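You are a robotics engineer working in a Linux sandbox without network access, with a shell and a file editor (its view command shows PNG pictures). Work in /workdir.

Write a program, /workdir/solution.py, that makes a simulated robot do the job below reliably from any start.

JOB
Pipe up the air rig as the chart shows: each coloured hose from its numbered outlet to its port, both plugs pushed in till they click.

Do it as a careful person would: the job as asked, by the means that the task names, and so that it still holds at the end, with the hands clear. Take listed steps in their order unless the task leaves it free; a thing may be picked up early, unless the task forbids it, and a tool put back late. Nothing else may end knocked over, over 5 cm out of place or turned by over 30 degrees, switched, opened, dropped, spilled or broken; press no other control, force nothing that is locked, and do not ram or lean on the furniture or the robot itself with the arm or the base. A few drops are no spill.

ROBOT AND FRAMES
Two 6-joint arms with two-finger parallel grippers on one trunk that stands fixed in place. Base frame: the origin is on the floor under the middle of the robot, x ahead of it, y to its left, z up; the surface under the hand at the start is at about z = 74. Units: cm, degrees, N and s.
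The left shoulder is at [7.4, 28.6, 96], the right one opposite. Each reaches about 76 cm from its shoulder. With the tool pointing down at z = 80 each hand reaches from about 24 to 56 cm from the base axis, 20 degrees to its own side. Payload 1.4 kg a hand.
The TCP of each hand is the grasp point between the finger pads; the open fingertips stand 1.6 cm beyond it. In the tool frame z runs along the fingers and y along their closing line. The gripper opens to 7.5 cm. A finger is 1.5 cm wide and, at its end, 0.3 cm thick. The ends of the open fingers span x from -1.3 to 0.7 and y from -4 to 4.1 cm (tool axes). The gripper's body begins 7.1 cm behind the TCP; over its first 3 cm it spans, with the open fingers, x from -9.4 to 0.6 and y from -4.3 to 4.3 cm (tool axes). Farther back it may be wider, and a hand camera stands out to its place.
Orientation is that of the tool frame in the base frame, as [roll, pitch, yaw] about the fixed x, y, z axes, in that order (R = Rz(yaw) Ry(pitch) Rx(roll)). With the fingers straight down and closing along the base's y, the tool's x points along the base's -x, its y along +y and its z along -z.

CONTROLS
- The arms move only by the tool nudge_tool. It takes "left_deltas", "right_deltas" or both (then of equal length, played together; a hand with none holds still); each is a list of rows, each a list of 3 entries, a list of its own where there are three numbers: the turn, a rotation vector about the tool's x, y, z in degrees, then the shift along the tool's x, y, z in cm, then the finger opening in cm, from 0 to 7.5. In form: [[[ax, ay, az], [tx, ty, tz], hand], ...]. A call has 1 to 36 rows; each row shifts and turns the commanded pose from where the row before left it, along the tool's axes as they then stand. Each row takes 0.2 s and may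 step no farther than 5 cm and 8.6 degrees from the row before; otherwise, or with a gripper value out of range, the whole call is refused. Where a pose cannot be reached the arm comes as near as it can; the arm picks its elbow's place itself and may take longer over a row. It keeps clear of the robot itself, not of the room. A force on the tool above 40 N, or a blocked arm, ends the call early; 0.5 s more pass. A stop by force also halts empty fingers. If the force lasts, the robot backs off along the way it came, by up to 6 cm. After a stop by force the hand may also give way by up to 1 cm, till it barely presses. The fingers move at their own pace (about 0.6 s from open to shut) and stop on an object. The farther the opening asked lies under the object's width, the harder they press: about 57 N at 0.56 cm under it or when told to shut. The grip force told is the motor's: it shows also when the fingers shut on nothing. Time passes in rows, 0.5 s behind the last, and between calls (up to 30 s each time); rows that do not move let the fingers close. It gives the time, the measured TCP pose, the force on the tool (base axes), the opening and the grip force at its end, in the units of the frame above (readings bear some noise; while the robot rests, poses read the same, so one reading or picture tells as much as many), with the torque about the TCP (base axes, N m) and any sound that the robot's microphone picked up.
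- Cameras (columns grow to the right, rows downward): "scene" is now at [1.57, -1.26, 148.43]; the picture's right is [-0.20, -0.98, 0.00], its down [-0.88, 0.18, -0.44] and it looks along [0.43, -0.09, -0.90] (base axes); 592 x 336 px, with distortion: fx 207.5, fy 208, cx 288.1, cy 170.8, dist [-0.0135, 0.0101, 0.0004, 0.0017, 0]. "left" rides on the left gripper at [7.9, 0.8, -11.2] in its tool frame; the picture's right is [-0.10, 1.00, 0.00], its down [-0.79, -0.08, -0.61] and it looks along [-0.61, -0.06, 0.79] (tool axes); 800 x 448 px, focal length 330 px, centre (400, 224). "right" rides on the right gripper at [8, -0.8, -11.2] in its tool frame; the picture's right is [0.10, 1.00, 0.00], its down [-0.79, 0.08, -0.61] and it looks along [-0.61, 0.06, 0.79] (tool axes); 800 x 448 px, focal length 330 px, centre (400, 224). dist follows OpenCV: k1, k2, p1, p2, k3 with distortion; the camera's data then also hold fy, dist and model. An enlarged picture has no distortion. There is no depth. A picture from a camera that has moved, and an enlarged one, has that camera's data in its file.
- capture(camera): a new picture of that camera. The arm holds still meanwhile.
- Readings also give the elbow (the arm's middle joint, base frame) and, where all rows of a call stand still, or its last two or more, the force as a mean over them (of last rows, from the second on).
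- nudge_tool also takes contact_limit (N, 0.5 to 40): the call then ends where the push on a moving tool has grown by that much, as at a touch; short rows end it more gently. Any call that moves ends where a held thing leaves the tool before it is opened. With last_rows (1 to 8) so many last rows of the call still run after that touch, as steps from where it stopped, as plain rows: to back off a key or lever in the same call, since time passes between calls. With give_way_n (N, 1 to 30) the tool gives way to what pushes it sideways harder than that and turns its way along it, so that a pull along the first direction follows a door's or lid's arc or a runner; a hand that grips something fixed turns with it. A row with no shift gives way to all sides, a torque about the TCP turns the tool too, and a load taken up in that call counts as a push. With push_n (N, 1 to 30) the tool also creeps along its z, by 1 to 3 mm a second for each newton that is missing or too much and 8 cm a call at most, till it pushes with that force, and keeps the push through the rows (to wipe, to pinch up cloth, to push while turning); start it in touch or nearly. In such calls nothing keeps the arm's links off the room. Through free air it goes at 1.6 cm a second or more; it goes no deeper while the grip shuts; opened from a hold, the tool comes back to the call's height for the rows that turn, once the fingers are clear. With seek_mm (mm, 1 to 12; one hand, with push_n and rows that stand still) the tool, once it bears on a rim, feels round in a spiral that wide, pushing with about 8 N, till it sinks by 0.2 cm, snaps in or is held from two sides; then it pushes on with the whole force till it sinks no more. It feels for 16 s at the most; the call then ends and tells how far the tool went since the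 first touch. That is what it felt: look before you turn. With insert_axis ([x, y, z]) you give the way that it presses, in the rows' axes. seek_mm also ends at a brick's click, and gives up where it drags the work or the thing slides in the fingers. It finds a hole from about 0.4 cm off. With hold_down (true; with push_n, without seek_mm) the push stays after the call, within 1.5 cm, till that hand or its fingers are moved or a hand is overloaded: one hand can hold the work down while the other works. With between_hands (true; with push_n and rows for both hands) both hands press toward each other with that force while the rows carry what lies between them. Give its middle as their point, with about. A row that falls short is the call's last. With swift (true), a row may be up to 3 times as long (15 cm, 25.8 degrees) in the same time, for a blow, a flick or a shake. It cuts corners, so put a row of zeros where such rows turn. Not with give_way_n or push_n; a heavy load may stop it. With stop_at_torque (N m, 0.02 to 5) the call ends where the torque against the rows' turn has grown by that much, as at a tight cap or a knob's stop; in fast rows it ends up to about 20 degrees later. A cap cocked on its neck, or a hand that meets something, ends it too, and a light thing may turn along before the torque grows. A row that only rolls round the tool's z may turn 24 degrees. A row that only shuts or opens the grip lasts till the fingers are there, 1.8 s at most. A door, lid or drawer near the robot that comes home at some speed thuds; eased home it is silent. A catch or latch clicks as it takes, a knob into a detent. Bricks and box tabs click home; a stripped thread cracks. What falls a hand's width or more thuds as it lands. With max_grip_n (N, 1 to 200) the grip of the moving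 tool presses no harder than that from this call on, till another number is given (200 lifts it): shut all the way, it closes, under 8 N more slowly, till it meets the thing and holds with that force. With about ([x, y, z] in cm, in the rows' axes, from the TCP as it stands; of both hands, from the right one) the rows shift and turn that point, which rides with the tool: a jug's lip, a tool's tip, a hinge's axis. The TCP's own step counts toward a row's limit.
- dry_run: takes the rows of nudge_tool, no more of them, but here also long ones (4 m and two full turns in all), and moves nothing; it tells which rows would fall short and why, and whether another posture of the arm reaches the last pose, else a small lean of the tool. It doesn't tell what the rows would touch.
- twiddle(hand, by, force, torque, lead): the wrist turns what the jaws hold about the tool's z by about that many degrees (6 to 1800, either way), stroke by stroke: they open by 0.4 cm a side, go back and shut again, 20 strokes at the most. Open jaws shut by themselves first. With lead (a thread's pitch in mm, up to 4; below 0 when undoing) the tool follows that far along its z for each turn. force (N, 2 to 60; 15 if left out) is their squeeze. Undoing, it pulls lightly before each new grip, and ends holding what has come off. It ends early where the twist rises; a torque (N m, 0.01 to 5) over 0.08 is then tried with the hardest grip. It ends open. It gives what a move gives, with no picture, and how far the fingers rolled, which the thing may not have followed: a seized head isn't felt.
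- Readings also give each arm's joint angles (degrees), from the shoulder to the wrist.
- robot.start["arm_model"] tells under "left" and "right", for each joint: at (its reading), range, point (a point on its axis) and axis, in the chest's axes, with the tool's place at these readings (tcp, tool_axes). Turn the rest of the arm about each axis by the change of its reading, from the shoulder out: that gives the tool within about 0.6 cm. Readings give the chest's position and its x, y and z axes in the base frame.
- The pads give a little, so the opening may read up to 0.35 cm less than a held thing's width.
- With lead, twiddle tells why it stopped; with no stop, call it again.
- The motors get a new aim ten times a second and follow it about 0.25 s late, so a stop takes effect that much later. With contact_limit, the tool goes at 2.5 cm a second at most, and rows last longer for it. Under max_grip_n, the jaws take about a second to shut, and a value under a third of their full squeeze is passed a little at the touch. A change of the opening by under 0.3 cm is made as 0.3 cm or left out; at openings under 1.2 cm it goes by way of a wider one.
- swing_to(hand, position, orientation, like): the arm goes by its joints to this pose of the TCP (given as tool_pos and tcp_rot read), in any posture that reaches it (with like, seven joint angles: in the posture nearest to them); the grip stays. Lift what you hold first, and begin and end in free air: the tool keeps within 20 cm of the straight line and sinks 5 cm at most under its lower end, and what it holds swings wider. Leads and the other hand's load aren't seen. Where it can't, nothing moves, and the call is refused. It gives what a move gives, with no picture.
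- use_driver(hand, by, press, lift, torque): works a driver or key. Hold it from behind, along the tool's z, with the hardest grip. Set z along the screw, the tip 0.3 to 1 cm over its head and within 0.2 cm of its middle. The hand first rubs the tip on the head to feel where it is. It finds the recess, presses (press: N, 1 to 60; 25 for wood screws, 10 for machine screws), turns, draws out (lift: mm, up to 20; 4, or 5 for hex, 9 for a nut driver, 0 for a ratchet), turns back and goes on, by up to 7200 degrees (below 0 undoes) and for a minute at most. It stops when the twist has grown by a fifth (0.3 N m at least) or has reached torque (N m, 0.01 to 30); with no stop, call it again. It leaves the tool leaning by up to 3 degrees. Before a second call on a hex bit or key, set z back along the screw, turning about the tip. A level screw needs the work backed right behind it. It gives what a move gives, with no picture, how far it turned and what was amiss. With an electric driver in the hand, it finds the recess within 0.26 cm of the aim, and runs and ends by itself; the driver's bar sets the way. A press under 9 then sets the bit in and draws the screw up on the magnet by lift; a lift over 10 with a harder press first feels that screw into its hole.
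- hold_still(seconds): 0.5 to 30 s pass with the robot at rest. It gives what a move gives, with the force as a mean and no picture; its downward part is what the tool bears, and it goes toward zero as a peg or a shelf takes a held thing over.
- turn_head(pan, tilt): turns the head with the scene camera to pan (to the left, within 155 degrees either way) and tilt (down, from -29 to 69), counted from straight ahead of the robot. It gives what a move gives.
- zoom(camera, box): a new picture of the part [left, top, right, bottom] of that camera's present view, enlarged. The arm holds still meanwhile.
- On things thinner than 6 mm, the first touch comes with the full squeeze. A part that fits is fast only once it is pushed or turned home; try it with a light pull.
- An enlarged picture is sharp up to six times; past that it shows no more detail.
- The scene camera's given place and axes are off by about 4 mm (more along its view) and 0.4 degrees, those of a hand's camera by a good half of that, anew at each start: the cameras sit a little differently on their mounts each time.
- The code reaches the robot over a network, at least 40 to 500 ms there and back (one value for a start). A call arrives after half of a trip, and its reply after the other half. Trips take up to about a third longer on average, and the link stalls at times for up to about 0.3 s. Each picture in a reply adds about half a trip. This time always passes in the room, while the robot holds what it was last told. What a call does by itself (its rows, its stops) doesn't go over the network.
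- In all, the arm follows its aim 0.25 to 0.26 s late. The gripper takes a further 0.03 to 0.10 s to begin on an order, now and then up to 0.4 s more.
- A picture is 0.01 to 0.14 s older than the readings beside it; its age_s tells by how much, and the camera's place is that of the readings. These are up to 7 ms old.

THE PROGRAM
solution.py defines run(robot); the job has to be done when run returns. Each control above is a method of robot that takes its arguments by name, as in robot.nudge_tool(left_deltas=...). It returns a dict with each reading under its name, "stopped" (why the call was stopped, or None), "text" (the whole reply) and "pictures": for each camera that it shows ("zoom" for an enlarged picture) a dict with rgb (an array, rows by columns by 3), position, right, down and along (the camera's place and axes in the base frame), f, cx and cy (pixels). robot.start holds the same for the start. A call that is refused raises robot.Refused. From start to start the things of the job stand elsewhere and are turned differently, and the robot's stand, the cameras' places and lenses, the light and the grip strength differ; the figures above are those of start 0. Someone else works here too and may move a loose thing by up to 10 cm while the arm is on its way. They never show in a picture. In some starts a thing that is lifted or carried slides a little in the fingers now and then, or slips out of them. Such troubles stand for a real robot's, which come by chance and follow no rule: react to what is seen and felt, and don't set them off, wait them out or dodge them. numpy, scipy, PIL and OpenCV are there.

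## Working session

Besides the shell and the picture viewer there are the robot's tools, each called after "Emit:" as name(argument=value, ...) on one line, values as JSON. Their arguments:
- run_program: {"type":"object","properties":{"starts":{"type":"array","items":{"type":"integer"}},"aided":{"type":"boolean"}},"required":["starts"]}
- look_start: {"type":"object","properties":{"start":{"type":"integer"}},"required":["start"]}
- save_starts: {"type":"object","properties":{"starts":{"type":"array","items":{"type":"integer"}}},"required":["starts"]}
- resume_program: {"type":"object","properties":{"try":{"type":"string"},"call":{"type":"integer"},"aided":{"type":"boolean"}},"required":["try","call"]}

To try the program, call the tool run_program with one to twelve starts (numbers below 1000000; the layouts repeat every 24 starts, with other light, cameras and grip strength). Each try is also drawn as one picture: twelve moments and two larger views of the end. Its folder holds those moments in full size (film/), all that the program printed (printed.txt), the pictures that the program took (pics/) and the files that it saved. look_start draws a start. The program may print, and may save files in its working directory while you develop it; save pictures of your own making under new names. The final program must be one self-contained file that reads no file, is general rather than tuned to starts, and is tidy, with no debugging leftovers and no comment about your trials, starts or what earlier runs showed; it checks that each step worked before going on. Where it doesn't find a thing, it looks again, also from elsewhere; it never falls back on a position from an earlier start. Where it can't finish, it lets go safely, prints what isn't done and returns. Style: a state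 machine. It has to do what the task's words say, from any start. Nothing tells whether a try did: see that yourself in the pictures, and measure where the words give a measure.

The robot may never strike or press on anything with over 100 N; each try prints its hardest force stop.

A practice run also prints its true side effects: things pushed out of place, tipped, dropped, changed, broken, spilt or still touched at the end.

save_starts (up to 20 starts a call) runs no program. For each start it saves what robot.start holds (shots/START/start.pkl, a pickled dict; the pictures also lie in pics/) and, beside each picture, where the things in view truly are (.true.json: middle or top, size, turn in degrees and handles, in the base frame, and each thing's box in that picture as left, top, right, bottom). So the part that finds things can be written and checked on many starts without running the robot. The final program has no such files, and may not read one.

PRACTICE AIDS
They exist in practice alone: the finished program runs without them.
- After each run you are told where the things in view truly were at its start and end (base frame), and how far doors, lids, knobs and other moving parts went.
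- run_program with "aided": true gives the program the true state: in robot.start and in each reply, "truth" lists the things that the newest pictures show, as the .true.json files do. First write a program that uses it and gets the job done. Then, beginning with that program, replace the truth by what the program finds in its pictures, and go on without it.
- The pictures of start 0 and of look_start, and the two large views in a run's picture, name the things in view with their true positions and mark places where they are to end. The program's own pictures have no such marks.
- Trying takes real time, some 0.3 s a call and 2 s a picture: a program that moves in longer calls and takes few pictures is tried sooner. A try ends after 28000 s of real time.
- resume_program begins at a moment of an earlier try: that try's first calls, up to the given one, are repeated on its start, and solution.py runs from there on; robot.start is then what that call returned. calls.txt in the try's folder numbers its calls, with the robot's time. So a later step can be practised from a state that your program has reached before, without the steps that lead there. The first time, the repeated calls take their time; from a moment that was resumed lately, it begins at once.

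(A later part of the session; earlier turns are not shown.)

Emit:
run_program(starts=[0], aided=true)

```text
start 0: the program ran to its end; ended at 80 s after 57 calls; force stops 1, the hardest at 40 N; side effects: none; picture: runs/015_start0/film.png
truly, at the start (base frame, cm): blue air hose middle [27.2, -10.3, 74.3]; blue hose plug middle [37.5, -4.2, 74.6], turned -77.0 degrees; blue hose plug middle [39.2, -11.2, 74.6], turned -77.0 degrees; red air hose middle [30.0, -24.5, 74.3]; red hose plug middle [41.3, -20.8, 74.6], turned -90.0 degrees; red hose plug middle [41.4, -28.0, 74.6], turned -90.0 degrees; yellow air hose middle [29.3, 15.0, 74.3]; yellow hose plug middle [42.3, 19.2, 74.6], turned -87.0 degrees; yellow hose plug middle [42.6, 12.0, 74.6], turned -87.0 degrees; black air hose middle [33.9, 1.0, 74.3]; black hose plug middle [44.9, 2.7, 74.6], turned -89.0 degrees; black hose plug middle [45.0, -4.5, 74.6], turned -89.0 degrees; green air hose middle [42.5, -37.7, 74.3]; green hose plug middle [56.1, -39.2, 74.6], turned -112.0 degrees; green hose plug middle [53.5, -45.9, 74.6], turned -112.0 degrees
truly, at the end (base frame, cm): blue air hose middle [27.2, -10.3, 74.3]; blue hose plug middle [37.5, -4.2, 74.6], turned -77.0 degrees; blue hose plug middle [39.2, -11.2, 74.6], turned -77.0 degrees; red air hose middle [34.1, -20.4, 75.2]; red hose plug middle [47.2, -18.2, 77.6], turned -90.0 degrees; red hose plug middle [42.4, -28.7, 74.6], turned -110.0 degrees; yellow air hose middle [29.3, 15.0, 74.3]; yellow hose plug middle [42.3, 19.2, 74.6], turned -87.0 degrees; yellow hose plug middle [42.6, 12.0, 74.6], turned -87.0 degrees; black air hose middle [33.9, 1.0, 74.3]; black hose plug middle [44.9, 2.7, 74.6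], turned -89.0 degrees; black hose plug middle [45.0, -4.5, 74.6], turned -89.0 degrees; green air hose middle [42.5, -37.7, 74.3]; green hose plug middle [56.1, -39.2, 74.6], turned -112.0 degrees; green hose plug middle [53.5, -45.9, 74.6], turned -112.0 degrees; air chart middle [70.8, 1.1, 87.3], turned -96.0 degrees
7] [46.5, -18.2, 77.6] -90.0 90 None []
        e [ -1.16  -1.28  -4.27 -15.68   2.81  -0.08] 11.158880388520867 [-16.28, -1.75, -1.17] 2.0
relax tip [ 0.8  -0.1   0.26] rot [-0.18 -0.78 -0.25] F [3.9, 1.8, -1.7] [46.8, -18.2, 77.6] -90.0 91 None []
   F16 6 3 tip [ 1.41 -0.37  0.56] rot [-0.34 -1.78 -0.63] F [-22.4, -2.9, -1.1] [46.9, -18.2, 77.6] -90.0 91 None []
        e [ -1.32  -1.38  -5.94 -18.21   3.38  -0.13] 13.744916652331314 [-21.67, -3.58, -1.51] 2.3999999999999986
relax tip [ 0.96 -0.16  0.22] rot [-0.09 -0.88 -0.39] F [1.0, 1.6, 1.2] [46.9, -18.2, 77.6] -90.0 91 None []
   F19 6 3 tip [ 1.18 -0.18  0.33] rot [-0.09 -1.08 -0.49] F [-0.6, 1.6, -0.5] [47.0, -18.2, 77.6] -90.0 91 stopped in row 9 (right hand): the arm was blocked; the commanded pose is now the measured one []
        e [ -1.88  -1.71  -7.07 -22.5    4.51  -0.51] 0.0 [-27.07, -3.01, -2.02] 2.8999999999999986
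   F22 8 3 tip [ 1.42 -0.21  0.3 ] rot [ 0.08 -1.08 -0.49] F [0.3, 1.5, -0.9] [47.2, -18.2, 77.6] -90.0 91 stopped in row 10 (right hand): the force on the tool passed its limit at 40 N (the readings are from after the stop); the commanded pose is now the measured one ['heard: snap']
        e [ -2.03  -2.26  -8.04 -26.01   5.51  -0.52] 0.0 [-31.37, -3.42, -0.25] 2.6000000000000014
   F25 10 3 tip [ 1.47 -0.21  0.38] rot [ 0.17 -1.08 -0.54] F [-0.4, 1.4, -0.8] [47.2, -18.2, 77.6] -90.0 91 stopped in row 13 (right hand): the arm was blocked (hand on something outside); the commanded pose is now the measured one []
        e [ -2.4   -2.15  -9.44 -29.81   6.28  -0.71] 0.0 [-33.89, -3.12, -3.23] 3.200000000000003
relax tip [ 1.32 -0.2   0.25] rot [ 0.17 -0.78 -0.44] F [-0.5, 0.7, -0.6] [47.2, -18.2, 77.6] -90.0 91 None []
pull -2 tip [ 1.23 -0.15  0.19] rot [ 0.17 -0.58 -0.45] F [2.5, 1.6, 0.6] [47.2, -18.2, 77.6] -90.0 91 None []
pull -4 tip [ 1.15 -0.03  0.15] rot [ 0.34 -0.47 -0.25] F [4.2, 1.5, -0.6] [47.2, -18.2, 77.6] -90.0 91 None []
pull -6 tip [ 1.02 -0.01  0.03] rot [ 0.35 -0.07 -0.16] F [4.0, 0.6, 0.2] [47.2, -18.2, 77.6] -90.0 91 None []
pull -9 tip [ 0.8   0.23 -0.02] rot [0.43 0.23 0.19] F [7.7, 1.2, -0.1] [47.2, -18.2, 77.6] -90.0 91 None []
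relax tip [ 1.27 -0.08  0.25] rot [ 0.26 -0.67 -0.3 ] F [2.7, 1.5, -1.2] [47.2, -18.2, 77.6] -90.0 91 None []
open tip [ 1.27 -0.1   0.25] rot [ 0.18 -0.67 -0.25] F [4.8, 0.9, -1.4] [47.2, -18.2, 77.6] -90.0 91 None []
away tip [-0.22 -0.29  5.87] rot [ 0.38 -2.39 -0.36] F [5.9, 0.3, -0.7] [47.2, -18.2, 77.6] -90.0 91 None []
```

```bash
cd /workdir; ls; ls dev runs | head -60; cat dev/base.py
```

```text
dev
pics
runs
shots
solution.py
start0
v
dev:
ba0.pkl
base.py
fric.py
fric2.py
geo1.py
geo2.py
geo3.py
sheet.py

runs:
002_start1
004_start0
005_start0
006_start0
007_start0
008_start0
009_start0
010_start0
011_start0
012_start0
013_start0
014_start0
015_start0
import numpy as np, cv2, pickle, os, time
from scipy.spatial.transform import Rotation as Rot
np.set_printoptions(precision=2, suppress=True, linewidth=200)
def pose(r, h):
    return np.array(r[h+'_tool_pos'], float), Rot.from_euler('xyz', r[h+'_tcp_rot'], degrees=True).as_matrix()
def toolR(yaw, tilt):
    return (Rot.from_euler('z', yaw, degrees=True)*Rot.from_euler('y', -tilt, degrees=True)).as_matrix() @ np.diag([-1., 1, -1])
def rows_to(p0, R0, p1, R1, w, step=3.0, ang=7.0):
    rv = Rot.from_matrix(R0.T @ R1).as_rotvec(degrees=True)
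    n = max(1, int(np.ceil(max(np.linalg.norm(p1-p0)/step, np.linalg.norm(rv)/ang))))
    rows = []; R = R0
    for i in range(n):
        rows.append([list(map(float, rv/n)), list(map(float, R.T @ (p1-p0)/n)), w])
        R = R @ Rot.from_rotvec(rv/n, degrees=True).as_matrix()
    return rows
class Dev:
    def __init__(s, robot):
        s.robot = robot; s.r = robot.start; s.log = []; s.w = {h: s.r[h+'_width'] for h in ('left','right')}
    def nudge(s, h, rows, **k):
        s.r = s.robot.nudge_tool(**{h+'_deltas': rows}, **k); s.w[h] = rows[-1][2]
        return s.r
    def go(s, h, p, R, w=None, n=1, step=3.0, **k):
        for i in range(n):
            p0, R0 = pose(s.r, h)
            w = min(7.5, max(0, s.w[h])) if w is None else w
            s.nudge(h, rows_to(p0, R0, np.array(p, float), R, w, step) + [[[0,0,0],[0,0,0],w]], **k)
        p1, R1 = pose(s.r, h)
        print('go', np.array(p), '->', p1, Rot.from_matrix(R1 @ R.T).as_rotvec(degrees=True), s.r['stopped'], s.r[h+'_wrist_force'], s.r[h+'_width'], s.r['t'])
    def cap(s, cam, box=None, tag=''):
        z = s.robot.capture(camera=cam) if box is None else s.robot.zoom(camera=cam, box=box)
        pic = list(z['pictures'].values())[0]
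        s.log.append(dict(cam=cam, box=box, tag=tag, pic=pic, truth=z.get('truth'), r={k: v for k, v in s.r.items() if k not in ('pictures','truth','text')}))
        return pic
    def save(s):
        pickle.dump(s.log, open('log.pkl', 'wb'))
J6=[0,1,3,4,5,6]
def fk(st,h,q):
    m=st['arm_model'][h]; R=np.eye(3); t=np.zeros(3); ax=[];pt=[]; c=np.array(st['chest position'])
    for j,a in zip(J6,q):
        A=np.array(m['axis'][j]); A=A/np.linalg.norm(A); P=np.array(m['point'][j])
        ax.append(R@A); pt.append(R@P+t+c)
        r=Rot.from_rotvec(A*np.radians(a-m['at'][j])).as_matrix()
        t=t+R@(P-r@P); R=R@r
    return R@np.array(m['tcp'])+t+c, R@np.array(m['tool_axes']).T, np.array(ax), np.array(pt)
def ik(st,h,p,R,q):
    q=np.array(q,float)
    for i in range(30):
        p0,R0,ax,pt=fk(st,h,q)
        e=np.r_[p-p0,Rot.from_matrix(R@R0.T).as_rotvec()]
        Jm=np.vstack([np.cross(ax,p0-pt).T,ax.T])
        dq=np.linalg.solve(Jm,e); q+=np.degrees(dq)*min(1,0.3/abs(dq).max())
        if abs(dq).max()<1e-6: break
    return q
class Ctl:
    verbose=False
    def __init__(s,d,h,off):
        s.d=d; s.h=h; s.st=d.robot.start; s.off=np.array(off); s.cp,s.cR=pose(d.r,h)
        s.lag=np.array([[.55,1.1,.95,1.0,.8,.7]]*2)
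    def q(s):
        p,R=pose(s.d.r,s.h); return ik(s.st,s.h,p,R,np.array(s.d.r[s.h+'_joint angles'])[J6])
    def true(s): return fk(s.st,s.h,s.q()+s.off)[:2]
    def cmd(s,p,R,w,still=2,step=3.0,**k):
        rows=rows_to(s.cp,s.cR,p,R,w,step)+[[[0,0,0],[0,0,0],w]]*still
        r=s.d.nudge(s.h,rows,**k); s.cp,s.cR=(p,R) if not r["stopped"] else pose(r,s.h)
        return r
    def goto(s,p,R,w,n=3,tol=0.08):
        p=np.array(p,float)
        for i in range(n):
            q=s.q(); qs=ik(s.st,s.h,p,R,q+s.off)-s.off; e=qs-q
            mv=abs(e)>0.12
            qc=np.where(mv,qs+np.where(e>0,s.lag[0],-s.lag[1]),q)
            cp,cR=fk(s.st,s.h,qc)[:2]; s.cmd(cp,cR,w)
            q2=s.q(); 
            for j in range(6):
                if mv[j] and (q2[j]-q[j])*np.sign(e[j])>0.1: 
                    k=0 if e[j]>0 else 1; s.lag[k,j]+=0.5*(abs(qc[j]-q2[j])-s.lag[k,j])
                elif mv[j]: s.lag[0 if e[j]>0 else 1,j]+=0.1
            p1,R1=s.true()
            if s.verbose: print(" goto",p,'err',p1-p,'e0',e,'e1',qs-q2,s.d.r['stopped'] or '')
            if np.linalg.norm(p1-p)<tol: break
```

```bash
cd /workdir; cat dev/geo1.py; cat dev/geo2.py; cat dev/geo3.py; cat dev/sheet.py; tail -n +150 solution.py
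```

```text
import sys; sys.path.insert(0,'dev')
from base import *
from sheet import sheet
log=pickle.load(open('runs/005_start0/log.pkl','rb'))
def camR(p): 
    R=np.array([p['right'],p['down'],p['along']]).T
    u,s,v=np.linalg.svd(R); return u@v
def proj(p,X):
    c=(np.atleast_2d(X)-p['position'])@camR(p); return np.c_[p['f']*c[:,0]/c[:,2]+p['cx'],p['f']*c[:,1]/c[:,2]+p['cy']]
def ray(p,uv): 
    return camR(p)@np.array([(uv[0]-p['cx'])/p['f'],(uv[1]-p['cy'])/p['f'],1])
def blue(rgb):
    f=cv2.GaussianBlur(rgb.astype(np.float32),(0,0),0.6)
    return (f[...,2]-f[...,0])/(f[...,2]+f[...,0]+10)
def rings(rgb):
    b=blue(rgb); 
    B=cv2.resize(b,None,fx=4,fy=4,interpolation=cv2.INTER_CUBIC)
    m=(B>0.12).astype(np.uint8)
    cs,h=cv2.findContours(m,cv2.RETR_CCOMP,cv2.CHAIN_APPROX_NONE)
    out=[]
    for i,c in enumerate(cs):
        if h[0][i][3]<0 and h[0][i][2]>=0 and len(c)>60:
            k=h[0][i][2]; kids=[]
            while k>=0: kids.append(k); k=h[0][k][0]
            ci=max((cs[k] for k in kids),key=len)
            if len(ci)<20: continue
            e=cv2.fitEllipse(c); ei=cv2.fitEllipse(ci)
            if abs(cv2.contourArea(c)/(np.pi/4*e[1][0]*e[1][1])-1)<0.03 and np.hypot(e[0][0]-ei[0][0],e[0][1]-ei[0][1])<0.08*e[1][1] and abs(cv2.contourArea(ci)/(np.pi/4*ei[1][0]*ei[1][1])-1)<0.06:
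                cc=((np.array(e[0])+ei[0])/2+0.5)/4-0.5
                out.append((cc,np.array(e[1])/4,np.array(ei[1])/4))
    return out
if __name__=='__main__':
  for i,l in enumerate(log):
    p=l['pic']; rs=rings(p['rgb'])
    pts=[]
    for c,a,b in rs:
        r=ray(p,c); X=p['position']+r*(77.5-p['position'][2])/r[2]; pts.append((X[1],X[0],a[1]*(77.5-p['position'][2])/r[2]/p['f']))
    print(i,l['cam'],' '.join(f'({x:.1f},{y:.1f} d{dd:.2f})' for y,x,dd in sorted(pts)[::-1]))
import sys; sys.path.insert(0,'dev')
from geo1 import *
from scipy.optimize import least_squares
Y=np.array([14.1,9.1,3.5,-0.3,-4.05,-7.8,-11.6,-17.8,-24.3,-29.3])
tr={}
for l in log:
    for t in l['truth']:
        if 'plug' in t['name']: tr[(t['name'],tuple(t['centre']))]=t
plugs=[(k[0].split()[0],np.array(t['centre']),np.radians(t['yaw']+90)) for k,t in tr.items() if 'black' not in k[0]]
def masks(rgb):
    f=cv2.GaussianBlur(rgb.astype(np.float32),(0,0),0.6); R,G,B=f[...,0],f[...,1],f[...,2]
    return dict(blue=(B-R)/(B+R+10)>0.14, red=(R-G)/(R+G+10)>0.25, green=(G-R)/(G+R+10)>0.15, yellow=((R+G)/2-B)/((R+G)/2+B+10)>0.3)
obs=[]
for i,l in enumerate(log):
    p=l['pic']; rs=rings(p['rgb'])
    if len(rs)<3: continue
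    ys=[]
    for c,a,b in rs:
        r=ray(p,c); X=p['position']+r*(77.5-p['position'][2])/r[2]; ys.append(X[1])
    ys=np.array(ys)
    best=min((np.abs(ys[:,None]-(Y*s+o)).min(1).mean(),s,o) for s in np.arange(0.97,1.15,0.01) for o in np.arange(-2,5,0.1))
    ids=np.abs(ys[:,None]-(Y*best[1]+best[2])).argmin(1)
    ob=[('r',k,c) for k,(c,a,b) in zip(ids,rs)]
    # coarse pose
    def pp(x): 
        q=dict(p); R=Rot.from_rotvec(x[:3]).as_matrix()@camR(p); q.update(right=R[:,0],down=R[:,1],along=R[:,2],position=p['position']+x[3:]); return q
    x=least_squares(lambda x: np.r_[(proj(pp(x),np.c_[np.full(len(ids),48.35),Y[ids],np.full(len(ids),77.5)])-[c for c,_,_ in rs]).ravel(),x[:3]*20,x[3:]],np.zeros(6)).x
    q=pp(x); M=masks(p['rgb'])
    for j,(col,c,yaw) in enumerate(plugs):
        u=proj(q,c)[0]; z=(c-q['position'])@q['along']; s=p['f']/z
        H,W=p['rgb'].shape[:2]
        if not(2*s<u[0]<W-2*s and 2*s<u[1]<H-2*s): continue
        k=int(0.8*s)|1
        m=cv2.morphologyEx(M[col].astype(np.uint8),cv2.MORPH_OPEN,cv2.getStructuringElement(cv2.MORPH_ELLIPSE,(k,k)))
        n,lab,st,ce=cv2.connectedComponentsWithStats(m)
        if n<2: continue
        d=np.linalg.norm(ce[1:]-u,axis=1)
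        if d.min()<2*s and st[1+d.argmin(),4]>1.8*s*s: ob.append(('p',j,ce[1+d.argmin()]))
    n,lab,st,ce=cv2.connectedComponentsWithStats(M['blue'].astype(np.uint8))
    for k in range(5):
        X=np.array([50.2,Y[2+k],82.6]); u=proj(q,X)[0]; s=p['f']/((X-q['position'])@q['along'])
        d=np.linalg.norm(ce[1:]-u,axis=1)
        if d.min()<1.6*s and st[1+d.argmin(),4]<0.6*s*s: ob.append(('b',k,ce[1+d.argmin()]))
    obs.append((i,x,ob))
    print(i,''.join(o[0] for o in ob))
def model(g):
    x0,z0,yaw=g[:3]; y=g[3:13]; 
    S=np.c_[x0+yaw*y,y,np.full(10,z0)]
    B=S[2:7]+[g[13],0,g[14]]
    P=np.array([c+g[15]*np.array([np.cos(a),np.sin(a),0.])+[0,0,0.05] for _,c,a in plugs])
    return dict(r=S,b=B,p=P)
def res(v):
    m=model(v[:16]); out=[]
    for n,(i,_,ob) in enumerate(obs):
        p=log[i]['pic']; x=v[16+6*n:22+6*n]
        q=dict(p); R=Rot.from_rotvec(x[:3]).as_matrix()@camR(p); q.update(right=R[:,0],down=R[:,1],along=R[:,2],position=p['position']+x[3:])
        X=np.array([m[a][k] for a,k,c in ob]); w=np.array([dict(r=1/0.2,b=1/0.4,p=1/1.5)[a] for a,k,c in ob])
        out+=[((proj(q,X)-np.array([c for _,_,c in ob]))*w[:,None]).ravel(), x[:3]/(0.05 if log[i]['cam']!='scene' else 0.006), x[3:]/(1.5 if log[i]['cam']!='scene' else 0.5)]
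    return np.concatenate(out)
v0=np.r_[48.35,77.5,0,Y,1.8,5.1,-0.4,np.concatenate([x for _,x,_ in obs])]
s=least_squares(res,v0,loss='soft_l1',x_scale='jac'); v=s.x
np.set_printoptions(precision=3)
print(v[:3],v[3:13]-v[7],v[7],v[13:16],np.median(abs(s.fun)))
out=[]
for n,(i,_,ob) in enumerate(obs):
    x=v[16+6*n:22+6*n]; l=log[i]
    print(i,l['cam'],np.degrees(x[:3]).round(2),x[3:].round(2),l['r'].get(l['cam']+'_joint angles'))
    out.append((i,x))
pickle.dump((v[:16],out),open('dev/ba0.pkl','wb'))
import sys; sys.path.insert(0,'dev')
from geo1 import *
from scipy.optimize import least_squares
g,out=pickle.load(open('dev/ba0.pkl','rb'))
st=pickle.load(open('shots/0/start.pkl','rb'))
J=[0,1,3,4,5,6]
def fk(h,q):
    m=st['arm_model'][h]; R=np.eye(3); t=np.zeros(3); ax=[];pt=[]
    for j,a in zip(J,q):
        A=np.array(m['axis'][j]); A=A/np.linalg.norm(A); P=np.array(m['point'][j])
        ax.append(R@A); pt.append(R@P+t+[0,0,96])
        r=Rot.from_rotvec(A*np.radians(a-m['at'][j])).as_matrix()
        t=t+R@(P-r@P); R=R@r
    return R@np.array(m['tcp'])+t+[0,0,96], R@np.array(m['tool_axes']).T, np.array(ax), np.array(pt)
for h in ('right','left'):
    D=[(log[i],x) for i,x in out if log[i]['cam']==h]
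    for l,x in D[:40]:
        q=np.array(l['r'][h+'_joint angles'])[J]; p,R,ax,pt=fk(h,q); p0,R0=pose(l['r'],h)
        print('fk err',p-p0,Rot.from_matrix(R@R0.T).as_rotvec(degrees=True), 'cam in tool',R0.T@(l['pic']['position']-p0), Rot.from_matrix(R0.T@camR(l['pic'])).as_rotvec(degrees=True)) if l is D[0][0] or l is D[-1][0] else None
    def res(v,comp):
        o=[]
        for l,x in D:
            q=np.array(l['r'][h+'_joint angles'])[J]; p,R,ax,pt=fk(h,q); c=l['pic']['position']
            grav=np.array([ax[j]@np.cross(((pt[3]+pt[5])/2 if j<3 else pt[5]+R[:,2]*5)-pt[j],[0,0,-1]) for j in range(6)])/30
            dq=np.radians(v[:6]+comp*np.r_[0,v[12:15],0,0]*grav)
            w=dq@ax+R@np.radians(v[6:9]); t=sum(dq[j]*np.cross(ax[j],c-pt[j]) for j in range(6))+R@v[9:12]
            o.append(np.r_[np.degrees(w-x[:3]),t-x[3:]])
        return np.array(o)
    for comp in (0,1):
        s=least_squares(lambda v: np.r_[res(v,comp).ravel()/0.15,v[:6]/2,v[6:9]/0.25,v[9:12]/0.2,v[12:]/2],np.zeros(15))
        print(h,comp,s.x,res(s.x,comp).std(0))
    print(res(s.x,1))
import sys, pickle, numpy as np, cv2
def sheet(ims, out, cols=2, size=(800,448), labels=None):
    t=[]
    for i,im in enumerate(ims):
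        im=cv2.resize(np.ascontiguousarray(im),size,interpolation=cv2.INTER_AREA if im.shape[1]>size[0] else cv2.INTER_CUBIC)
        if labels: cv2.putText(im,str(labels[i]),(4,18),0,0.55,(255,0,255),2)
        t.append(im)
    while len(t)%cols: t.append(np.zeros_like(t[0]))
    cv2.imwrite(out,np.vstack([np.hstack(t[i:i+cols]) for i in range(0,len(t),cols)])[:,:,::-1])
if __name__=='__main__':
    log=pickle.load(open(f'runs/{sys.argv[1]}/log.pkl','rb'))
    idx=[int(a) for a in sys.argv[3:]] or range(len(log))
    cols=int(sys.argv[2])
    ims=[log[i]['pic']['rgb'] if log[i]['cam']=='scene' else log[i]['pic']['rgb'][::-1,::-1] for i in idx]
    w=1600//cols
    sheet(ims,'v/a.png',cols,(w,w*448//800),[f"{i} {log[i]['tag']}" for i in idx])
```

```bash
cd /workdir; sed -n 80,200p solution.py; ls shots/0/pics; cat shots/0/pics/*scene*.true.json | head -c 2500; python -c "
import pickle
s=pickle.load(open('shots/0/start.pkl','rb'))
print({k:(v if k not in('pictures','text') else '') for k,v in s.items()})"
```

```text
            if np.linalg.norm(p1-p)<tol: break
K=np.array([80,80,80,10,10,10.])
def run(robot):
    d = Dev(robot); h='right'
    d.go('left', [30, 40, 100], toolR(0, 0))
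    c=Ctl(d,h,[-0.5,1.35,-1.04,2.91,-0.25,0.76])
    R=toolR(0,30)
    G=np.array([40.65,-20.8,74.65])-R@[-0.2,0,0.9]
    c.goto(G+[0,0,5],R,3.0); d.cap(h,tag='above')
    c.goto(G+[0,0,1],R,3.0)
    c.goto(G,R,3.0)
    r=c.cmd(c.cp,c.cR,0,still=4)
    c.goto(G+[0,0,4],R,0)
    S=np.array([48.5,-18.2,77.5]); T=S-[3.15,0,0]-R@[-0.2,0,0.9]; tipl=R.T@(S-T)
    c.goto(T-[1.5,0,0],R,0,n=3)
    def show(tag):
        p,R1=c.true(); t=[t for t in d.r['truth'] if t['name']=='red hose plug'][0]
        extra=[l for l in d.r['text'].split('\n') if not l.startswith(('left_','right_','chest','head p','t:','stopped','stops','right joints'))]
        print(tag,'tip',p+R1@tipl-S,'rot',Rot.from_matrix(R1@R.T).as_rotvec(degrees=True),'F',d.r['right_wrist_force'],t['centre'],t['yaw'],t['tilt'],d.r['stopped'],extra)
    def seq(qs,w=0):
        rows=[]
        for q in qs:
            p,R1=fk(c.st,h,q)[:2]; rows+=rows_to(c.cp,c.cR,p,R1,w,step=4.9,ang=8.5); c.cp,c.cR=p,R1
        r=d.nudge(h,rows)
        if r['stopped']: c.cp,c.cR=pose(r,h)
    def press(dy,dz,F,x=0.2,sgn=None):
        q=c.q(); qs=ik(c.st,h,T+[x,dy,dz],R,q+c.off)-c.off
        p1,_,ax,pt=fk(c.st,h,qs); tip=p1+R@[-0.2,0,0.9]
        tau=np.cross(ax,(tip-pt)/100)@[F,0,0]
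        return qs,np.degrees(tau/K)
    dy,dz=-0.05,0.27
    c.goto(T+[-0.8,dy,dz],R,0,n=1)
    c.goto(T+[-0.2,dy,dz],R,0,n=7,tol=0.06); show(f'pre {dy} {dz}')
    for F in (1,2,3,4):
        p,_=c.true(); x=max(p[0]-T[0],0)
        qs,ff=press(dy,dz,F,x+0.1); e=qs-c.q(); seq([qs+ff+np.clip(e/0.3,-1,1)*c.lag.mean(0)]*3); show(f'   F{F}')
    for F,nr,ns in ((10,4,3),(13,4,3),(16,6,3),(19,6,3),(22,8,3),(25,10,3)):
        q=c.q(); p,R1=c.true(); t0=d.r['t']
        qs=ik(c.st,h,p+[0.2,0,0],R,q+c.off)-c.off
        _,ff=press(dy,dz,F,p[0]-T[0])
        qc=qs+ff*[1,1,1.15,1,1,1]
        seq([q+(qc-q)*(i+1)/nr for i in range(nr)]+[qc]*ns); show(f'   F{F} {nr} {ns}'); print('        e',qc-c.q(), np.linalg.norm(c.cp-pose(d.r,h)[0]), d.r.get('right_mean force'),d.r['t']-t0)
        if 'click' in d.r['text']: print(d.r['text'][-300:]); break
        if not d.r['stopped']: q=c.q(); c.cmd(*fk(c.st,h,q)[:2],0); show('relax')
    d.cap(h,[300,130,500,242],tag='pushed')
    q=c.q(); c.cmd(*fk(c.st,h,q)[:2],0); show('relax')
    for F in (-2,-4,-6,-9):
        q=c.q(); p,R1=c.true(); _,ff=press(dy,dz,F,p[0]-T[0]); seq([q+ff]*4); show(f'pull {F}')
    q=c.q(); c.cmd(*fk(c.st,h,q)[:2],0); show('relax')
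    c.cmd(c.cp,c.cR,2.5,still=4); show('open')
    d.cap(h,[300,130,500,242],tag='open')
    c.goto(T+[-1,0,5],R,2.5,n=1); d.cap(h,tag='away'); show('away')
    c.goto([38,-24,90],toolR(0,10),7.5,n=1); c.goto([42,-24,84],toolR(70,15),7.5,n=2); d.cap(h); d.cap(h,[300,130,500,242]); d.cap(h,[300,60,500,172]); d.cap(h,[400,130,600,242])
    d.save()
000_left.json
000_left.png
000_left.true.json
000_right.json
000_right.png
000_right.true.json
000_scene.json
000_scene.png
000_scene.true.json
{"time_s": 0.0, "things": [{"name": "blue air hose", "centre": [27.2, -10.3, 74.3], "corners": [[35.3, -4.8, 74.6], [20.0, -9.4, 74.2], [20.9, -13.8, 74.2], [36.9, -11.8, 74.6]], "top_z": 74.6, "box": [279, 171, 311, 214]}, {"name": "blue hose plug", "centre": [37.5, -4.2, 74.6], "size": [1.3, 1.3, 5.0], "yaw": -77.0, "tilt": 90, "foot_top_z": [74.0, 75.3], "box": [274, 167, 280, 178]}, {"name": "blue hose plug", "centre": [39.2, -11.2, 74.6], "size": [1.3, 1.3, 5.0], "yaw": -77.0, "tilt": 90, "foot_top_z": [74.0, 75.3], "box": [290, 161, 296, 171]}, {"name": "red air hose", "centre": [30.0, -24.5, 74.3], "corners": [[39.0, -20.8, 74.6], [23.0, -22.7, 74.2], [23.0, -27.2, 74.2], [39.1, -28.0, 74.6]], "top_z": 74.6, "box": [316, 159, 345, 200]}, {"name": "red hose plug", "centre": [41.3, -20.8, 74.6], "size": [1.3, 1.3, 5.0], "yaw": -90.0, "tilt": 90, "foot_top_z": [74.0, 75.3], "box": [312, 152, 317, 162]}, {"name": "red hose plug", "centre": [41.4, -28.0, 74.6], "size": [1.3, 1.3, 5.0], "yaw": -90.0, "tilt": 90, "foot_top_z": [74.0, 75.3], "box": [329, 149, 334, 159]}, {"name": "yellow air hose", "centre": [29.3, 15.0, 74.3], "corners": [[40.0, 19.1, 74.6], [20.6, 17.2, 74.2], [21.9, 11.5, 74.2], [40.3, 11.9, 74.6]], "top_z": 74.6, "box": [216, 174, 243, 228]}, {"name": "yellow hose plug",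 "centre": [42.3, 19.2, 74.6], "size": [1.3, 1.3, 5.0], "yaw": -87.0, "tilt": 90, "foot_top_z": [74.0, 75.3], "box": [214, 167, 219, 178]}, {"name": "yellow hose plug", "centre": [42.6, 12.0, 74.6], "size": [1.3, 1.3, 5.0], "yaw": -87.0, "tilt": 90, "foot_top_z": [74.0, 75.3]}, {"name": "black air hose", "centre": [33.9, 1.0, 74.3], "corners": [[27.3, 4.9, 74.2], [26.8, 0.5, 74.2], [42.7, -4.6, 74.6], [42.6, 2.6, 74.6]], "top_z": 74.6, "box": [256, 162, 276, 204]}, {"name": "black hose plug", "centre": [44.9, 2.7, 74.6], "size": [1.3, 1.3, 5.0], "yaw": -89.0, "tilt": 90, "foot_top_z": [74.0, 75.3], "box": [255, 158, 259, 166]}, {"name": "black hose plug", "centre": [45.0, -4.5, 74.6], "size": [1.3, 1.3, 5.0], "yaw": -89.0, "tilt": 90, "foot_top_z": [74.0, 75.3], "box": [272, 152, 276, 162]}, {"name": "green air hose", "centre": [42.5, -37.7, 74.3], "corners": [[35.5, -32.3, 74.2], [33.9, -36.8, 74.2], [51.3, -45.1, 74.6], [54.0, -38.4, 74.6]], "top_z": 74.6, "box": [341, 127, 362, 169]}, {"name": "green hose plug", "centre": [56.1, -39.2, 74.6], "size": [1.3, 1.3, 5.0], "yaw": -112.0, "tilt": 90, "foot_top_z": [74.0, 75.3]}, {"name": "green hose plug", "centre": [53.5, -{'stopped': None, 'text': '', 't': 0.0, 'left_tool_pos': [27.06, 4.12, 100.02], 'left_tcp_rot': [179.9, 0.7, 179.4], 'left_wrist_force': [-0.5, -0.1, 0.5], 'left_torque': [0.03, -0.01, -0.02], 'left_width': 7.49, 'left_grip_force': 0.0, 'left_joint angles': [45.8, 20.3, 0.0, 75.9, 83.4, 90.5, 45.2], 'left_elbow': [13.78, 22.0, 120.8], 'right_tool_pos': [30.49, -25.03, 99.86], 'right_tcp_rot': [179.5, 0.0, -179.9], 'right_wrist_force': [-0.1, 0.7, 0.4], 'right_torque': [0.0, -0.02, -0.02], 'right_width': 7.49, 'right_grip_force': 0.0, 'right_joint angles': [9.5, 4.5, 0.0, 95.7, 79.7, 89.5, 9.4], 'right_elbow':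 [10.01, -29.3, 122.3], 'chest position': [0.01, 0.0, 95.99], 'chest axes': [[1.0, 0.0, 0.0], [0.0, 1.0, 0.0], [0.0, 0.0, 1.0]], 'head pan, tilt': [-11.6, 63.7], 'pictures': '', 'arm_model': {'left': {'at': [45.77, 20.26, 0.0, 75.9, 83.41, 90.52, 45.2], 'range': [[-148.0, 173.0], [-88.0, 118.0], [0.0, 0.0], [2.0, 175.0], [-88.0, 88.0], [2.0, 178.0], [-118.0, 118.0]], 'point': [[6.0, 30.0, -4.09], [7.39, 28.57, 0.0], [7.39, 28.57, 0.0], [13.77, 22.01, 24.77], [31.21, 4.1, 28.1], [34.01, 1.23, 20.73], [31.3, 4.07, 17.17]], 'axis': [[0.0, 0.0, -1.0], [0.7165, 0.6976, 0.0], [0.0, 0.0, 0.0], [0.7165, 0.6976, 0.0], [0.7165, 0.6976, 0.0], [0.6976, -0.7165, 0.0074], [-0.0117, -0.0011, 0.9999]], 'slides': [False, False, False, False, False, False, False], 'tcp': [27.05, 4.12, 4.02], 'tool_axes': [[-0.9999, 0.0099, -0.0117], [0.0099, 1.0, 0.0012], [0.0117, 0.0011, -0.9999]]}, 'right': {'at': [9.5, 4.52, 0.0, 95.67, 79.68, 89.48, 9.39], 'range': [[-148.0, 173.0], [-88.0, 118.0], [0.0, 0.0], [2.0, 175.0], [-88.0, 88.0], [2.0, 178.0], [-118.0, 118.0]], 'point': [[6.0, -30.0, -4.09], [7.97, -29.67, 0.0], [7.97, -29.67, 0.0], [10.02, -29.32, 26.32], [34.85, -25.17, 27.89], [38.77, -24.51, 20.5], [34.87, -25.13, 16.96]], 'axis': [[0.0, 0.0, 1.0], [-0.1651, 0.9863, 0.0], [0.0, 0.0, 0.0], [-0.1651, 0.9863, 0.0], [-0.1651, 0.9863, 0.0], [-0.9863, -0.1651, -0.0024], [0.0008, 0.0094, -1.0]], 'slides': [False, False, False, False, False, False, False], 'tcp': [30.48, -25.02, 3.86], 'tool_axes': [[-1.0, -0.002, -0.0008], [-0.002, 1.0, 0.0094], [0.0008, 0.0094, -1.0]]}}}
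```

View /workdir/start0/pics/000_scene.png

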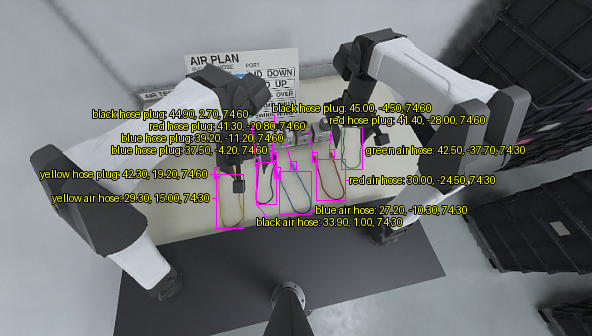

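```bash
cd /workdir; python dev/sheet.py 005_start0 4 0 1 2 3 4 5 6 7 8 9 10 11 12 13 14 15 16 17 18 19; python -c "
import pickle,numpy as np
log=pickle.load(open('runs/005_start0/log.pkl','rb'))
for i,l in enumerate(log):
    c=l['cam']
    print(i,c,l['box'],l['r'].get(c+'_tool_pos'),l['r'].get(c+'_tcp_rot'))
"
```

```text
0 scene [225, 105, 323, 160] None None
1 scene [280, 105, 378, 160] None None
2 scene [205, 140, 303, 195] None None
3 scene [280, 140, 378, 195] None None
4 right None [40.08, -25.08, 93.99] [-179.7, 10.0, -179.8]
5 right None [40.43, -9.93, 94.2] [179.9, 10.9, 180.0]
6 right None [40.5, 4.74, 93.26] [178.1, 10.6, 179.5]
7 right None [41.99, 4.65, 85.56] [-179.1, 24.5, -180.0]
8 right None [42.25, -7.45, 86.58] [178.6, 26.8, 179.9]
9 right None [42.01, -22.06, 85.97] [-180.0, 24.7, -179.4]
10 right None [41.81, -29.96, 85.89] [-180.0, 19.9, -144.0]
11 right None [50.24, -38.1, 86.12] [179.9, 14.8, -109.3]
12 right None [39.8, -15.27, 83.75] [179.8, 29.6, -151.2]
13 right None [40.06, -0.16, 84.05] [-180.0, 30.2, 149.2]
14 right None [36.0, -7.94, 84.03] [-180.0, 29.9, -179.6]
15 right None [35.84, -8.1, 100.55] [179.1, 30.2, 179.7]
16 right None [43.51, -7.81, 100.78] [178.7, 12.4, 179.1]
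17 right None [44.91, -10.14, 82.18] [-179.9, 30.1, -179.6]
18 right [333, 150, 467, 225] [44.91, -10.14, 82.18] [-179.9, 30.1, -179.6]
19 right None [41.28, -20.77, 83.97] [-180.0, 0.0, -179.6]
20 right [333, 60, 467, 135] [41.28, -20.77, 83.97] [-180.0, 0.0, -179.6]
21 right None [41.86, -20.57, 87.32] [179.8, -16.6, -179.4]
22 right None [30.72, -35.2, 100.23] [179.4, -2.2, 179.2]
23 right None [29.4, -35.0, 100.06] [179.6, -1.4, 180.0]
24 left None [40.34, 19.86, 94.29] [-179.9, 10.7, -179.9]
25 left None [40.09, 5.07, 94.02] [179.9, 10.2, -179.9]
26 left None [40.03, -3.84, 93.98] [180.0, 10.0, -179.8]
27 left None [41.88, -7.91, 85.46] [179.4, 24.7, 179.8]
28 left None [42.1, 4.83, 86.09] [-179.4, 25.3, -179.9]
29 left None [41.91, 18.22, 85.77] [180.0, 24.7, 159.7]
30 left None [49.84, 25.8, 85.77] [-179.4, 14.9, 109.3]
31 left None [36.1, 0.37, 83.96] [179.9, 29.9, -178.8]
```

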